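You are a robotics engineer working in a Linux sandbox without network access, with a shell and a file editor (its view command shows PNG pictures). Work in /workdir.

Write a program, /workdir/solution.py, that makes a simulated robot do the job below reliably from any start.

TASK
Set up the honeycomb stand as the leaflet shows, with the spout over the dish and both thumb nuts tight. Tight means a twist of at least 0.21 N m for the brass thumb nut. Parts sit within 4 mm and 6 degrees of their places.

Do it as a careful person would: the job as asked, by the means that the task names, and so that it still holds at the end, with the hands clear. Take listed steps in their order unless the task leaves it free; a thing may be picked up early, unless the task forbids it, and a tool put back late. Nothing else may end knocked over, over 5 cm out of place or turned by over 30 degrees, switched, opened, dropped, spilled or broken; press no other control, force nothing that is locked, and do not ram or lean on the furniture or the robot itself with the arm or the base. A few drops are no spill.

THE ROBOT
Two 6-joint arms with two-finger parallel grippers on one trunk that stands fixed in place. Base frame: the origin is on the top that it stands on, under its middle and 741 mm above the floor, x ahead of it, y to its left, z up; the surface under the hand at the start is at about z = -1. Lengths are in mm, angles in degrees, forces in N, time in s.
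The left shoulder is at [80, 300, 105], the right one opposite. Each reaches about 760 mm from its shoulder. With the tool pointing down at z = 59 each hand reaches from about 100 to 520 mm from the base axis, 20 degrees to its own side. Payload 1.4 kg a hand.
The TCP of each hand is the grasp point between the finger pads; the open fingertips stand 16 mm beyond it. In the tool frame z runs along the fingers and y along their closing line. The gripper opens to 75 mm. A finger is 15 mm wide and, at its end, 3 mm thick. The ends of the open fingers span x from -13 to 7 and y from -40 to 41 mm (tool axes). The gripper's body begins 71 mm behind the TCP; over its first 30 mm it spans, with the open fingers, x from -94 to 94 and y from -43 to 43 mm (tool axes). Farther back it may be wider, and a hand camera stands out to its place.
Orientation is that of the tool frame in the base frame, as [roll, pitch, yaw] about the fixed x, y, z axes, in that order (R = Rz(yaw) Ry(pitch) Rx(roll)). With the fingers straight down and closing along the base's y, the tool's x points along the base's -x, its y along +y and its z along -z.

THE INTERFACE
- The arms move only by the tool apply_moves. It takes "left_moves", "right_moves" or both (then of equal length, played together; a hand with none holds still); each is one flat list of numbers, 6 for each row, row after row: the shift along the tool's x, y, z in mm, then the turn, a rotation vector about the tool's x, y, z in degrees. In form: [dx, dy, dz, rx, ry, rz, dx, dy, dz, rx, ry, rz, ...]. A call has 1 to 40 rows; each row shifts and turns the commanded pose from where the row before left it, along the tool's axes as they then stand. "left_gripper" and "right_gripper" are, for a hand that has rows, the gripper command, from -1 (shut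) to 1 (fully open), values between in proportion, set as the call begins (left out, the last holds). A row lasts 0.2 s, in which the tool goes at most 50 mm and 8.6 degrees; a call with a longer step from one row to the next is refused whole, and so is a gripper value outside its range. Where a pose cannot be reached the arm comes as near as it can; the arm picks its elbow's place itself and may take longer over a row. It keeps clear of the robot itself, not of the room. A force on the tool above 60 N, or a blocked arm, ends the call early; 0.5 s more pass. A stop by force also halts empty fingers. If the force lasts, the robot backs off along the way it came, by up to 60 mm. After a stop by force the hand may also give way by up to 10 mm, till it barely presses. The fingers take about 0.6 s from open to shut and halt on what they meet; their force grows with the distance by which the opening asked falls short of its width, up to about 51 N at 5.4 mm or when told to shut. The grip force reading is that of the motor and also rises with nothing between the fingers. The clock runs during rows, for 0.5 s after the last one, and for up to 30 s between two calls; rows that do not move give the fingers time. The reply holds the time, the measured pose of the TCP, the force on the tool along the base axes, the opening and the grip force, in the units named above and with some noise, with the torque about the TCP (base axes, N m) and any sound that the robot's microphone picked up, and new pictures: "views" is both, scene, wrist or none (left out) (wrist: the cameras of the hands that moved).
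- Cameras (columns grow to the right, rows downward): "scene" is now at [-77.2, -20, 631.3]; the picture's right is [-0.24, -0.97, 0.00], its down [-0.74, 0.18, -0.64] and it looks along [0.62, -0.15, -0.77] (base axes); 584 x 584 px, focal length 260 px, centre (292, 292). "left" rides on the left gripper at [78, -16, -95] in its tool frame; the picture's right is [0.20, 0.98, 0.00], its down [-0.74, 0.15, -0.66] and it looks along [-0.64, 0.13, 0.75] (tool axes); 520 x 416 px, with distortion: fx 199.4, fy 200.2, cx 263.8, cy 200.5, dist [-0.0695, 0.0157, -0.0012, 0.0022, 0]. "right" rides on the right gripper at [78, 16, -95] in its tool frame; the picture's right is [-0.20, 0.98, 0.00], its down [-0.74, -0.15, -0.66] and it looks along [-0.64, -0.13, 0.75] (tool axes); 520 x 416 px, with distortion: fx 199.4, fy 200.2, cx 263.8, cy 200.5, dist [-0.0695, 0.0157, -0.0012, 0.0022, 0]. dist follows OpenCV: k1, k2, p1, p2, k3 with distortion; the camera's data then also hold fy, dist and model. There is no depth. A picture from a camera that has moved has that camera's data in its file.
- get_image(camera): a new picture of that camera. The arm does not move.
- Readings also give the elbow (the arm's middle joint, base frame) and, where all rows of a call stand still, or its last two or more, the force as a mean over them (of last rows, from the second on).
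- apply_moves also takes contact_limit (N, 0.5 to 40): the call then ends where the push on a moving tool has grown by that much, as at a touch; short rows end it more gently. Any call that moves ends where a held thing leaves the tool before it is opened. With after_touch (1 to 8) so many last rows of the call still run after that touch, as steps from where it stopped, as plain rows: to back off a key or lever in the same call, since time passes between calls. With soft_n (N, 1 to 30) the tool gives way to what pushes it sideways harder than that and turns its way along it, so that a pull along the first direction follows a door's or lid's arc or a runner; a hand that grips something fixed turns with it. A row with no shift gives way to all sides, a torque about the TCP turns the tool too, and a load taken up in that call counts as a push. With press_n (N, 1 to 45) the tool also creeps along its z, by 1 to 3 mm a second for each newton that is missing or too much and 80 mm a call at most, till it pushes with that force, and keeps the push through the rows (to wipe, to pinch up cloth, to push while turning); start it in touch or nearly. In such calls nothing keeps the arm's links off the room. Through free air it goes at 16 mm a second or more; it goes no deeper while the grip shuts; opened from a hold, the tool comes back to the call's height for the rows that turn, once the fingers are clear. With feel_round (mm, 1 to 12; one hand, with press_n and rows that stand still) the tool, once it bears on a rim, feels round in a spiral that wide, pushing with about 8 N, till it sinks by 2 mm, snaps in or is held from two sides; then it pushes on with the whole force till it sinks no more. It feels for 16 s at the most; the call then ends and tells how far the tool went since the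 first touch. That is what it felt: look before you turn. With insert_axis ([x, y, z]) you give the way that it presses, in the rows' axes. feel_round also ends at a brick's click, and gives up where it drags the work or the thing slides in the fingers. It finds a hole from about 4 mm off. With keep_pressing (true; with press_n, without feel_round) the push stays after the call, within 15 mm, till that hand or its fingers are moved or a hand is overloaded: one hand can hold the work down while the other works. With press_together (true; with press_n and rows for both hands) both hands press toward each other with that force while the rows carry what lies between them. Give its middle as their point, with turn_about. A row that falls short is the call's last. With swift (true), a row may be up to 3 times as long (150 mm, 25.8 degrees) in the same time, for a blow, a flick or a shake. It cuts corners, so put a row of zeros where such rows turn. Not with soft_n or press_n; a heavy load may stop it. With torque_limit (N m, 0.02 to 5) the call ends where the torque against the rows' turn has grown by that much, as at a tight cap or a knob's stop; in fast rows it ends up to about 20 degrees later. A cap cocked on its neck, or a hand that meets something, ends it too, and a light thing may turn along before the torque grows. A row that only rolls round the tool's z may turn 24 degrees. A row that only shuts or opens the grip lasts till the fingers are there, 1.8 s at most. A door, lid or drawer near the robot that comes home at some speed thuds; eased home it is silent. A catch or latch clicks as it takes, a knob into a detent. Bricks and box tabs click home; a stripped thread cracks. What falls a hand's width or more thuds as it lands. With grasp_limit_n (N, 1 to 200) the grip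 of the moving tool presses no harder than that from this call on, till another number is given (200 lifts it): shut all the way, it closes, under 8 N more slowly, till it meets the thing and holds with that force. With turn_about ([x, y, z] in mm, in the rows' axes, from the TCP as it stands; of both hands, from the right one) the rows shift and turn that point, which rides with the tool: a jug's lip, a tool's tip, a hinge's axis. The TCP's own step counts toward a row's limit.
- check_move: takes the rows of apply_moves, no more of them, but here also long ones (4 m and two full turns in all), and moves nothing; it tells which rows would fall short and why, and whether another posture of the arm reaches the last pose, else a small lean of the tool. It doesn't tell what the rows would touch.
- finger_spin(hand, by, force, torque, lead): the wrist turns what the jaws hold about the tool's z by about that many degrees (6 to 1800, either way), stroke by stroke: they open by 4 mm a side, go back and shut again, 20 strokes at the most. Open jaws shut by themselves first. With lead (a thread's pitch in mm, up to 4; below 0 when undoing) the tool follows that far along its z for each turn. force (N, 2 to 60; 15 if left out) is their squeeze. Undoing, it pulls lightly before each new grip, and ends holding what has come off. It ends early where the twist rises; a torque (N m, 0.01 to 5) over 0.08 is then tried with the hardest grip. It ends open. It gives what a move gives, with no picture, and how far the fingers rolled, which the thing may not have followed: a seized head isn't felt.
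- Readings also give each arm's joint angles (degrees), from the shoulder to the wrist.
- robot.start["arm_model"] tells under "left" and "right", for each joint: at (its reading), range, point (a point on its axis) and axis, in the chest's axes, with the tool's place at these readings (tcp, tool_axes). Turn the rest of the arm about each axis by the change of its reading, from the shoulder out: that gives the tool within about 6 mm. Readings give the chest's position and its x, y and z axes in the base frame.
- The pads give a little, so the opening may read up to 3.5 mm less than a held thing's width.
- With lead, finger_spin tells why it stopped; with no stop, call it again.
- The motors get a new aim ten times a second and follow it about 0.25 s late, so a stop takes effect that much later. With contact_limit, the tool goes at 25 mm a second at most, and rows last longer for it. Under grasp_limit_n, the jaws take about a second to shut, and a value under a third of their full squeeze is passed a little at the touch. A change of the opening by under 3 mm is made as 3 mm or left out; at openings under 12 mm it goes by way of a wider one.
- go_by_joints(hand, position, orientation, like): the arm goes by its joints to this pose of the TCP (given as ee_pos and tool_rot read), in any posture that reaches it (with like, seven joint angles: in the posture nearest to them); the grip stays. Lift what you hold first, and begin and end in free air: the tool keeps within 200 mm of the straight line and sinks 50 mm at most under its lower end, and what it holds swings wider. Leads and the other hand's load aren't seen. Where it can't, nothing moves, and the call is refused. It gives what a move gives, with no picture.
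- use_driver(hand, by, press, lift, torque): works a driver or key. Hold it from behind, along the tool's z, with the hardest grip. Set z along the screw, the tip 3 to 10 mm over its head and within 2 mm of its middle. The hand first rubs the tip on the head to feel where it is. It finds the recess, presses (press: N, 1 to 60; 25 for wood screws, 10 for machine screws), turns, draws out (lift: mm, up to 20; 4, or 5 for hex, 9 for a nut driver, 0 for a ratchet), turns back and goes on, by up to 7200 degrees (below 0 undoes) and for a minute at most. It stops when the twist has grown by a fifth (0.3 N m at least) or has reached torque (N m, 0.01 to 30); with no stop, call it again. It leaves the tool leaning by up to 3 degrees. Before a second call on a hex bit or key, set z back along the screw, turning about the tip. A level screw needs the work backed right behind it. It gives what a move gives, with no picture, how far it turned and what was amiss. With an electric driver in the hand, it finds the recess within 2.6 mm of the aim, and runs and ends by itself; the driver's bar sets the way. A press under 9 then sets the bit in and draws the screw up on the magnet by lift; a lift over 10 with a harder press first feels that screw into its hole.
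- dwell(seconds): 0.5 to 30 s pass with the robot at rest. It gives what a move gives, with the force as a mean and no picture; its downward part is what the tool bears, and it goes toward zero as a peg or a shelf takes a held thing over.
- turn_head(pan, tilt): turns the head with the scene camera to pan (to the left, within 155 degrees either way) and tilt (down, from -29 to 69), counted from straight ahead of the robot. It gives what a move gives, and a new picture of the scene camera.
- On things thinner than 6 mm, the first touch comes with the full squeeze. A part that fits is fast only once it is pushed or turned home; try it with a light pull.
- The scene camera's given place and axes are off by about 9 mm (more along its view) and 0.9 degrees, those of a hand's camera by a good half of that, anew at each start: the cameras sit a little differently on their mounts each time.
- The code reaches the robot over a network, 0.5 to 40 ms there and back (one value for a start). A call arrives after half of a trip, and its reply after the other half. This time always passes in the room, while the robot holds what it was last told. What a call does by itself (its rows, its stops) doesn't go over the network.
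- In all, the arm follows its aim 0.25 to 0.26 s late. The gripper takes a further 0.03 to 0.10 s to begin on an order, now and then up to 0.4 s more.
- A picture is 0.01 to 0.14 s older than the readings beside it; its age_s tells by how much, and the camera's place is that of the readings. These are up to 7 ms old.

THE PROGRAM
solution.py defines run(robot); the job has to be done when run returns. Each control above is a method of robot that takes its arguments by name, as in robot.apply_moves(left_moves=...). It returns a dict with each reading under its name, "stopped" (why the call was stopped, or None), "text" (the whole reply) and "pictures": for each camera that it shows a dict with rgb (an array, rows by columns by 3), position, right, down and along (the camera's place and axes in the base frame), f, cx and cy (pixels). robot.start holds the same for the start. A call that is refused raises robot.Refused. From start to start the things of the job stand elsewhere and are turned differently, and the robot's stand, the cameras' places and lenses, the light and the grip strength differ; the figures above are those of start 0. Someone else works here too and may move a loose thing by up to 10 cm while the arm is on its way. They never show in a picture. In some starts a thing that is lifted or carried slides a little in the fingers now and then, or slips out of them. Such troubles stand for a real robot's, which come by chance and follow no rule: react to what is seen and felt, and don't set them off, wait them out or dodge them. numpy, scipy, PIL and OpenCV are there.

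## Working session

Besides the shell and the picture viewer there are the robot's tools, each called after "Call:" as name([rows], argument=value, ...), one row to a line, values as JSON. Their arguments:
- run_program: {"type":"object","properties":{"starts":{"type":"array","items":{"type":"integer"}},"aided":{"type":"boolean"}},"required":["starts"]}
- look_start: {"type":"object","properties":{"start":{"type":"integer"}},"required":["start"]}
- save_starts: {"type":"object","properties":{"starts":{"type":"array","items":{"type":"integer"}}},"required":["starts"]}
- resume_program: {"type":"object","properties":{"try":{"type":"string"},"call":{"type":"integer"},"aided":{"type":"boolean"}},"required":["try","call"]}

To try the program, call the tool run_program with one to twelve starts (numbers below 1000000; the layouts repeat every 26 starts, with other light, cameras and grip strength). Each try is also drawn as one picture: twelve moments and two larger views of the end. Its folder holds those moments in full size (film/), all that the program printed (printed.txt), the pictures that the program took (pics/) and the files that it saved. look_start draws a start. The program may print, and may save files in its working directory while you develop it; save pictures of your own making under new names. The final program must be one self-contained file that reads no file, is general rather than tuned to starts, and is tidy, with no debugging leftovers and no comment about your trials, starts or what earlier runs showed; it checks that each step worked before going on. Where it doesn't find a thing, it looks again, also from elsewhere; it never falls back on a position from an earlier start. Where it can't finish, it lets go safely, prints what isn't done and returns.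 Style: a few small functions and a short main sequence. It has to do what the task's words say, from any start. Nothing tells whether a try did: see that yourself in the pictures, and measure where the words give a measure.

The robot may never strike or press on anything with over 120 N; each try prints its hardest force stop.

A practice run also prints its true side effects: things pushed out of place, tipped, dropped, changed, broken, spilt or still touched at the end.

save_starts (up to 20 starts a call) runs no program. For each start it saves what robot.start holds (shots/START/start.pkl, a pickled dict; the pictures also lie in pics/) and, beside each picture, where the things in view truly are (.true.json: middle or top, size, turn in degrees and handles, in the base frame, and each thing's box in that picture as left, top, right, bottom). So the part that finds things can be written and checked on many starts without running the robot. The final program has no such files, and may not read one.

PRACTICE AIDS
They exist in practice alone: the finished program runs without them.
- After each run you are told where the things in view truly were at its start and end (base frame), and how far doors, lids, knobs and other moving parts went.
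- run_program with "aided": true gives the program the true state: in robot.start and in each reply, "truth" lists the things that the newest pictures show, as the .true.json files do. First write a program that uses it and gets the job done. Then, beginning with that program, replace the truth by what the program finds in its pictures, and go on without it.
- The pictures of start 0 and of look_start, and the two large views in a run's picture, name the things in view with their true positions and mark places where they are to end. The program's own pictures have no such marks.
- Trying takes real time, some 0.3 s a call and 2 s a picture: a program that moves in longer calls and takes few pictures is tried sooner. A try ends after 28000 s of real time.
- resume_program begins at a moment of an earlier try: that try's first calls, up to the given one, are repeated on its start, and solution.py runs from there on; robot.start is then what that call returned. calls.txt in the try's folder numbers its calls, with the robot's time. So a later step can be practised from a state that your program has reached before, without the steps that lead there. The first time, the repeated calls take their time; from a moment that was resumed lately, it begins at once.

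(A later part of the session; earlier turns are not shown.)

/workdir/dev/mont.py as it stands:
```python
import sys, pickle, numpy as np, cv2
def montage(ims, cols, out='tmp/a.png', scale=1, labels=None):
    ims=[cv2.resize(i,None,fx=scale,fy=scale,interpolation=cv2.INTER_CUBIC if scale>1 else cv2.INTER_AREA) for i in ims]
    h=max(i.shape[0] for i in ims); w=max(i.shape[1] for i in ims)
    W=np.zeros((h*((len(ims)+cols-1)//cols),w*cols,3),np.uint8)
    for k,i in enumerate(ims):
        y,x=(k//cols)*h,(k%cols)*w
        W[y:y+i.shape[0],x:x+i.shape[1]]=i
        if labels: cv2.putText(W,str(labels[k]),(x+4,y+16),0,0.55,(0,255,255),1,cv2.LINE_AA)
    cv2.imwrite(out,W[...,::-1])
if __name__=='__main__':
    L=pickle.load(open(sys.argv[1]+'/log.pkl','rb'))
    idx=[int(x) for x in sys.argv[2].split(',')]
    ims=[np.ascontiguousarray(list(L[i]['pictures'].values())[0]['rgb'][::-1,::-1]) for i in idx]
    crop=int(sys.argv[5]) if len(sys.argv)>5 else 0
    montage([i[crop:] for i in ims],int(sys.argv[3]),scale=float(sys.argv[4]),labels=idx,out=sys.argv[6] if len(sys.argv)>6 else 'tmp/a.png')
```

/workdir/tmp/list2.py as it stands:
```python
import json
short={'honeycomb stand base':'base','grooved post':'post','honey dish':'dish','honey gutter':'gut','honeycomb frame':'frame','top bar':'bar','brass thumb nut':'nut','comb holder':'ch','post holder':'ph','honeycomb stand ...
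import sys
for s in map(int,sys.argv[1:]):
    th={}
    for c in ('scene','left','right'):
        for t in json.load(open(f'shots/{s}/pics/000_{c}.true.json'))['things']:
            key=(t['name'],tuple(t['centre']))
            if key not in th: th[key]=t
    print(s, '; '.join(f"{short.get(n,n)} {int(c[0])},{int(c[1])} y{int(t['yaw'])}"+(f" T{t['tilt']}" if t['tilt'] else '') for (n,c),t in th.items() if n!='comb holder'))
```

```bash
cd /workdir && cat dev/lib.py dev/layouts.py dev/collect.py tmp/det.py
```

```text
import os; os.environ['OMP_NUM_THREADS']='1'; os.environ['OPENBLAS_NUM_THREADS']='1'
import glob,sys,pickle,time,types
sys.path.insert(0,'/workdir/dev')
for _f in sorted(glob.glob('/workdir/src/[0-9]*.py')): exec(compile(open(_f).read(),_f,'exec'))
from mont import montage
import layouts
np.set_printoptions(precision=2,suppress=True,linewidth=200)
NAMES={'honeycomb stand base':BASE,'grooved post':POST,'honey dish':DISH,'honey gutter':GUTTER,'honeycomb frame':FRAME,'top bar':BAR,'brass thumb nut':NUT,'comb holder':CRADLE,'post holder':BLOCK,'honeycomb stand leaflet':LEAFLET}
def true_things(L):
    out={}
    for t in L:
        if t['name'] in NAMES:
            sh=NAMES[t['name']]; T=pose(t['centre'][:2]+[6*(sh is FRAME)],Z*t['yaw'])@sh.rests[int(t['tilt']==90)]
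            if not any(o.shape is sh and norm((o.pose()-T)[:3,3])<5 for o in out): out[Thing(sh,T)]=1
    return list(out)
def load_survey(run):
    L=pickle.load(open(run+'/log.pkl','rb')); robot=types.SimpleNamespace(start=L[0]); arms=[Arm(robot,h) for h in SIDE]; head=Unknown(7,0.6); views=[]
    for r in L:
        for a in arms: a.note(r)
        for c,p in r['pictures'].items(): views.append(View(p,arms,{a.hand:a for a in arms}.get(c),head))
    return arms,head,views,true_things([t for r in L for t in r['truth']])
def draw(view,things,scale=2,scenery=()):
    im=cv2.resize(view.rgb,None,fx=scale,fy=scale,interpolation=cv2.INTER_CUBIC); C=view.chain()[0]; B=view.blockers({*things,*scenery})
    for t in things:
        for u in outline(view,C,t.chain(view)[0],t.shape,B)[1]: cv2.circle(im,tuple(np.rint(((u+.5)*scale-.5)*16).astype(int).tolist()),14,(255,0,255) if t.arm else (0,255,0),-1,cv2.LINE_AA,4)
    return im
def load_fitted(run):
    arms,head,views,truth=load_survey(run); vals,th=pickle.load(open('tmp/det_'+run[9:]+'.pkl','rb'))
    for u,v in zip([u for a in arms for u in(a.foot,a.offsets,a.mount)]+[head]+slacks(views),vals): u.value=v
    things=[Thing({s.name:s for s in NAMES.values()}[n],T) for n,T in th]; b=lambda L:[t for t in L if t.shape is BASE][0].pose(); A=b(things)@inv(b(truth))
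    return arms,head,views,things,[Thing(t.shape,A@t.pose()) for t in truth]
def crop(view,things,at,size=110,scale=4,scenery=()):
    u,ok=view.project(apply(inv(view.chain()[0]),np.array([at],float))); im=draw(view,things,scale,scenery)
    return cv2.getRectSubPix(im,(size*scale,size*scale),tuple(np.clip(u[0],0,600)*scale))
import json,pickle
short={'honeycomb stand base':'base','grooved post':'post','honey dish':'dish','honey gutter':'gutter','honeycomb frame':'frame','top bar':'bar','brass thumb nut':'nut','comb holder':'cradle','post holder':'block','honeycomb stand leaflet':'leaflet'}
def things(s):
    th={}
    for k in (s,s+26):
        for c in ('scene','left','right'):
            try: L=json.load(open(f'/workdir/shots/{k}/pics/000_{c}.true.json'))['things']
            except FileNotFoundError: continue
            for t in L: th.setdefault((t['name'],round(t['centre'][0]/9),round(t['centre'][1]/9)),t)
    return list(th.values())
def start(s): return pickle.load(open(f'/workdir/shots/{s}/start.pkl','rb'))
import pickle
def euler(p,e):
    T=pose(p); T[:3,:3]=Rotation.from_euler('xyz',e,True).as_matrix(); return T
SURVEY=np.array([(0,-10,-15,80,0,0),(-5,5,-30,75,-30,-105),(-25,-10,-5,65,65,-100),(-45,-5,-15,75,-25,-105),(-65,-10,-25,85,5,-80),(-70,-20,0,80,25,105),
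  (-30,-15,-10,85,-10,10),(65,-15,-15,75,0,105),(70,15,-30,75,-70,-105),(65,-5,-15,80,-35,-90),(25,-10,-5,85,-40,-90)],float)
MIRROR={'left':np.ones(6),'right':np.array([-1,1,1,1,-1,-1.])}
def run(robot):
    rd=lambda r,h: euler(r[h+'_ee_pos'],r[h+'_tool_rot'])
    cmd={h:rd(robot.start,h) for h in SIDE}; LOG=[robot.start]
    def play(h,P,**kw):
        for i in range(0,len(P),40):
            rows=[]
            for T in P[i:i+40]: rows+=list(twist(inv(cmd[h])@T)); cmd[h]=T
            r=robot.apply_moves(**{h+'_moves':[float(x) for x in rows]},**(kw if i+40>=len(P) else {}))
            if r['stopped']: print(r['stopped'])
        r['cmd']=dict(cmd); return r
    def go(h,q,**kw):
        q0=angles(h,cmd[h]); n=2
        while True:
            P=frames(h,q0+(q-q0)*(0.5-0.5*np.cos(np.linspace(0,np.pi,n)))[:,None])[:,6]; D=np.array([twist(d) for d in inv(P[:-1])@P[1:]])
            if norm(D[:,:3]).max()<45 and norm(D[:,3:]).max()<8: break
            n+=1
        return play(h,list(P[1:])+[P[-1]],**kw)
    for h in SIDE:
        T=cmd[h]; ax=T[:3,:3].T@frames(h,angles(h,T))[1][:3,1]
        Q=angles(h,shifted(Z,np.linspace(0,330-T[2,3],16))[:,None]@T@turned(ax,-np.arange(60.)))
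        play(h,frames(h,Q[np.arange(16),(leeway(Q)>0).argmax(1)])[:,6]); go(h,SURVEY[-1]*MIRROR[h])
    LOG.append(robot.turn_head(pan=0,tilt=58))
    for h in SIDE:
        for q in SURVEY: LOG.append(go(h,q*MIRROR[h],views='wrist'))
        LOG.append(robot.turn_head(pan=25*SIDE[h],tilt=50))
    pickle.dump(LOG,open('log.pkl','wb'))
    if [t for t in robot.start['truth'] if 'stand base' in t['name']][0]['centre'][1]<-200:
        import sys; sys.stdout=open('out.txt','w',buffering=1); np.set_printoptions(precision=1,suppress=True,linewidth=250)
        h='left'; T=euler((330,380,60),(180,0,180)); go(h,angles(h,T))
        for step in (.02,.1,.3,1,4):
            E=[]
            for k in range(10): r=play(h,[shifted(Z,-step)@cmd[h]]); E.append((rd(r,h)-cmd[h])[:3,3])
            print(step); print(np.array(E).T); play(h,line(cmd[h],T,20))
        def show(tag,r): print(tag,cmd[h][:3,3],rd(r,h)[:3,3],twist(rd(r,h)@inv(cmd[h]))[3:],r[h+'_force'],r[h+'_wrist_torque'],r['time_s'],r['stopped'])
        show('shut',play(h,[T]*4,left_gripper=-1))
        r=play(h,line(T,shifted(Z,-70)@T,2),contact_limit=6); show('touch',r); print(r['text'][:600]); print([k for k in r if k not in robot.start])
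        cmd[h]=rd(r,h); show('still',play(h,[cmd[h]]*3)); show('up',play(h,[shifted(Z,10)@cmd[h]]))
        for k in range(10): show('down',play(h,[shifted(Z,-2)@cmd[h]]*3))
        for k in range(3): show('up',play(h,[shifted(Z,2)@cmd[h]]*3))
        for k in range(6): show('y',play(h,[shifted(Y,2)@cmd[h]]*3))
        for k in range(6): show('x',play(h,[shifted(X,2)@cmd[h]]*3))
        show('up',play(h,[shifted(Z,20)@cmd[h]]*3))
        r=play(h,[cmd[h]]*10,press_n=6); show('press',r); print(r['text'][:400])
        show('still',play(h,[cmd[h]]*3)); show('up',play(h,[shifted(Z,20)@cmd[h]]*3))
        r=play(h,[cmd[h]]*3,press_n=6,feel_round=3); show('feel',r); print(r['text'][:600])
        show('still',play(h,[cmd[h]]*3)); show('up',play(h,[shifted(Z,20)@cmd[h]]*3))
exec(open('dev/lib.py').read())
def yaw(T): return np.degrees(np.arctan2(T[1,0],T[0,0]))
for run in sys.argv[1:]:
    arms,head,views,truth=load_survey(run); t0=time.time()
    pairs=landmarks(views)
    free=[u for a in arms for u in(a.foot,a.offsets,a.mount)]+[head]+slacks(views)
    for tol in (20,12,8,5,3,2,1.4,1,1,.8): advance(free,np.linalg.solve(*landmark_terms(pairs,free,tol)))
    things=[]; info=[]; plates=[Thing(PLATE,a.seat) for a in arms]
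    for group in ([(LEAFLET,5),(LEAFLET,5),(BASE,3),(FRAME,3)],[(BLOCK,4),(POST,12)],[(POST,12)],[(BAR,3),(GUTTER,8),(DISH,4),(NUT,4),(NUT,6)]):
        ov=overheads(views,things+plates)
        for sh,n in group:
            DEBUG.clear(); th,q=search(sh,sh.rests if sh is BLOCK else [shifted(Z,6*(sh is FRAME))],views,ov,things+plates,n)
            if th is None: print('none',sh.name); continue
            things.append(th); k=[d[2] for d in DEBUG].index(th)
            others=[d[1] for d in DEBUG if not any(o.shape is sh and norm((o.pose()-d[2].pose())[:3,3])<20 and (sh.period==0 or abs((yaw(o.pose())-yaw(d[2].pose())+sh.period/2)%sh.period-sh.period/2)<6) for o in truth)]
            info.append(f'#{k} s{DEBUG[k][0]:.2f} q{q:.2f}/{max(others,default=0):.2f}')
            if sh is FRAME: things.append(Thing(CRADLE,shifted(Z,-6)@th.pose())); info.append('')
        if len(group)>1 and group[0][0] is not BLOCK:
            Q,N=fit(views,[lying(t,5,1 if t.shape is not POST else 3) for t in things if t.shape is not LEAFLET],things,free,lambda f:landmark_terms(pairs,f,.8),(0.16,0.16,0,0))
    m=[min([o for o in truth if o.shape is t.shape] or [t],key=lambda o:norm((o.pose()-t.pose())[:3,3])) for t in things]
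    cen=lambda L:np.array([apply(t.pose(),t.shape.centre)[:2]@(1,1j) for t in L]); a,b=cen(things),cen(m); ok=(abs(a-b)<25)&[t.shape is not LEAFLET for t in things]
    r=((b[ok]-b[ok].mean())*np.conj(a[ok]-a[ok].mean())).sum(); sc=abs(r)/(abs(a[ok]-a[ok].mean())**2).sum(); r/=abs(r); e=(a-a[ok].mean())*r+b[ok].mean()-b
    print(run[9:],f'{time.time()-t0:.0f}s sc{sc:.4f}',' | '.join(f"{t.shape.name[-4:]} {abs(d):.1f},{(yaw(t.pose())+np.angle(r,1)-yaw(o.pose())+t.shape.period/2)%max(t.shape.period,1e-9)-t.shape.period/2:.0f} {i}" for t,o,d,i in zip(things,m,e,info) if os.environ.get('ALL') or abs(d)>2 or t.shape in(POST,GUTTER,LEAFLET)),flush=True)
    pickle.dump(([u.value for u in free],[(t.shape.name,t.pose()) for t in things]),open('tmp/det_'+run[9:]+'.pkl','wb'))
```

```bash
cd /workdir && python3 tmp/list2.py 0 1 2 3 4 5 6 7 8 9 10 11 12 13 14 15 16 17 18 19 20 21 22 23 24 25 && ls runs | tail -30
```

```text
0 base 355,-46 y-95; post 194,-52 y42; post 498,86 y177; dish 206,-301 y80; gut 231,-492 y-60; frame 435,262 y-93; bar 492,-390 y136; nut 502,-17 y103; nut 113,-100 y-180; ph 272,238 y-85 T180; leaf 641,-6 y-84
1 base 355,-239 y-85; post 121,6 y-154; post 190,-175 y-99; dish 261,-511 y-178; gut 506,-560 y-84; frame 414,82 y-74; bar 387,-534 y-74; nut 482,-178 y24; nut 189,-621 y109; leaf 648,-292 y-83; ph 282,34 y-84
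2 base 263,57 y-91; post 132,361 y80; post 81,124 y64; dish 31,-125 y-134; gut 492,-333 y51; frame 403,386 y-94; bar 224,-261 y-103; nut 434,72 y28; nut 438,-35 y-175; ph 235,352 y-89; leaf 579,70 y-86
3 base 307,-211 y-100; post 151,37 y2; post 119,-25 y2; dish 222,-515 y128; gut 440,-524 y-104; frame 412,122 y-101; bar 317,-606 y-96; nut 166,-93 y161; nut 300,-419 y140; ph 291,96 y-90; leaf 628,-156 y-89
4 base 310,244 y169; post 142,604 y-105; post 105,482 y-16; dish 39,106 y-122; gut 508,-142 y71; frame 435,516 y-83; bar 246,-117 y50; nut 200,65 y-47; nut 338,51 y-172; leaf 605,253 y-95; ph 282,512 y-93
5 base 319,-240 y13; post 92,-31 y-72; post 206,24 y140; dish 187,-638 y-50; gut 422,-507 y-100; frame 454,8 y-102; bar 318,-594 y-91; nut 191,-482 y127; ph 316,104 y-96; leaf 630,-222 y-96
6 base 367,262 y-97; post 369,529 y44; post 281,662 y-79; dish 207,-104 y-93; gut 500,-158 y103; frame 498,550 y-91; bar 199,47 y-180; nut 233,239 y-115; nut 360,-231 y132; leaf 642,196 y-91; ph 254,571 y-91
7 base 320,96 y-96; post 381,329 y29; post 176,181 y136; dish 232,-162 y71; gut 491,-327 y-85; frame 471,409 y-97; bar 328,-202 y72; nut 483,83 y39; nut 446,-174 y-166; ph 317,373 y85 T180; leaf 632,60 y-94
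8 base 294,35 y10; post 193,445 y124; post 468,310 y-170; dish 212,-231 y88; gut 425,-267 y-95; frame 355,269 y-75; bar 317,-207 y-81; nut 170,-144 y-77; nut 527,-344 y111; ph 224,317 y-85 T180; leaf 584,38 y-86
9 base 368,36 y-97; post 182,78 y56; post 408,451 y-83; dish 142,-21 y176; gut 462,-250 y86; frame 513,302 y-96; bar 185,-251 y98; nut 377,-198 y130; nut 232,134 y-122; ph 353,330 y83 T180; leaf 659,1 y-97
10 base 257,110 y5; post 273,520 y-52; post 448,180 y23; dish 220,-210 y-170; gut 557,-210 y-152; frame 435,373 y-75; bar 372,-229 y-87; nut 372,-49 y-8; nut 238,-49 y161; ph 266,395 y-85 T90; leaf 641,115 y-83
11 base 389,-26 y85; post 203,22 y-122; post 381,255 y31; dish 239,-139 y147; gut 455,-319 y-86; frame 469,316 y-86; bar 280,-368 y-102; nut 581,-386 y143; nut 123,-194 y122; ph 293,270 y-89; leaf 621,-69 y-91
12 base 324,-63 y-10; post 544,190 y53; post 157,148 y-3; gut 663,-477 y-36; frame 440,223 y-83; bar 305,-376 y-105; nut 413,-321 y136; nut 488,-259 y-79; ph 312,178 y-86; leaf 636,-139 y-79
13 base 270,117 y92; post 182,337 y-15; post 364,342 y-149; dish 299,-268 y28; gut 526,-202 y-168; frame 448,435 y-79; bar 374,-215 y-88; nut 421,-391 y-4; nut 226,-83 y175; ph 278,384 y-86 T180
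14 base 339,140 y-173; post 172,372 y176; post 555,390 y83; dish 94,-83 y60; gut 560,-221 y-10; frame 396,393 y-99; bar 277,-276 y-90; nut 367,-14 y63; nut 385,-116 y10; ph 274,364 y-86; leaf 615,126 y-89
15 base 233,-57 y-127; post 215,170 y169; post 374,347 y-164; dish 175,-425 y-116; gut 531,-444 y-169; frame 481,225 y-89; bar 324,-383 y-72; nut 218,-274 y-77; nut 414,-183 y66; ph 333,210 y-95; leaf 645,-17 y-91
16 base 395,205 y-78; post 558,480 y-162; post 234,187 y89; dish 273,-111 y87; gut 485,-233 y-112; frame 459,510 y-90; bar 357,-119 y-96; nut 131,52 y-69; nut 244,-11 y-55; ph 307,495 y-92 T180; leaf 632,189 y-93
17 base 227,42 y134; post 433,29 y119; post 346,354 y-2; dish 242,-186 y14; gut 531,-333 y-85; frame 458,295 y-85; bar 347,-314 y-91; nut 487,-57 y-97; nut 488,-123 y127; ph 275,306 y-84 T90; leaf 648,51 y-83
18 base 290,113 y151; post 496,233 y165; post 362,312 y-59; dish 219,-147 y77; gut 549,-205 y107; frame 445,424 y-83; bar 377,-282 y98; nut 503,66 y-86; nut 252,-340 y-26; ph 289,403 y-85 T180
19 base 302,86 y90; post 177,482 y66; post 357,556 y-110; dish 87,-121 y172; gut 569,-234 y-12; frame 476,414 y-87; bar 279,-215 y100; nut 170,76 y24; nut 437,201 y19; ph 294,417 y-91; leaf 638,123 y-91
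20 base 401,99 y-92; post 152,125 y-9; post 171,-34 y48; dish 258,-177 y172; gut 508,-251 y167; frame 438,439 y-93; bar 356,-203 y-90; nut 370,-408 y-148; nut 168,38 y-94; ph 295,390 y91 T180; leaf 644,106 y-89
21 base 291,-58 y9; post 182,121 y19; post 222,358 y-51; dish 285,-362 y21; gut 509,-430 y-79; frame 505,201 y-101; bar 390,-370 y-85; nut 144,-283 y-162; nut 134,-202 y34; ph 353,258 y-94; leaf 665,-44 y-96
22 base 388,107 y-102; post 425,591 y129; post 536,212 y63; dish 258,-275 y-114; gut 458,-225 y-124; frame 533,428 y-96; bar 152,83 y-86; nut 520,22 y-169; nut 223,-101 y51; ph 358,442 y85 T180; leaf 675,124 y-95
23 base 309,10 y25; post 172,198 y-141; post 368,389 y31; dish 143,-432 y-131; gut 483,-338 y-174; frame 474,306 y-88; bar 315,-339 y-85; nut 275,-173 y-25; nut 185,-243 y50; ph 313,272 y-92; leaf 638,22 y-91
24 base 473,82 y-145; post 449,426 y-174; post 650,73 y122; dish 90,-54 y-161; gut 268,-212 y61; frame 741,260 y-144; bar 200,-92 y-146; nut 326,213 y-41; nut 150,206 y94; ph 629,344 y40 T180; leaf 664,-84 y-139; egg pan leaflet 735,-304 y40; slotted bridge 666,-578 y40
25 base 267,146 y175; post 355,312 y-97; post 532,443 y2; dish 184,-86 y-125; gut 440,-50 y-1; frame 451,437 y-86; bar 453,-271 y-21; nut 475,188 y128; nut 245,-165 y-119; ph 329,470 y-90 T180; leaf 681,179 y-91
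002_start0
004_start9
005_start14
005_start7
005_start9
006_start9
008_start0
008_start2
008_start27
008_start29
008_start31
008_start4
009_start11
009_start12
009_start13
009_start19
009_start22
009_start24
009_start33
009_start36
009_start43
009_start57
009_start6
009_start8
```

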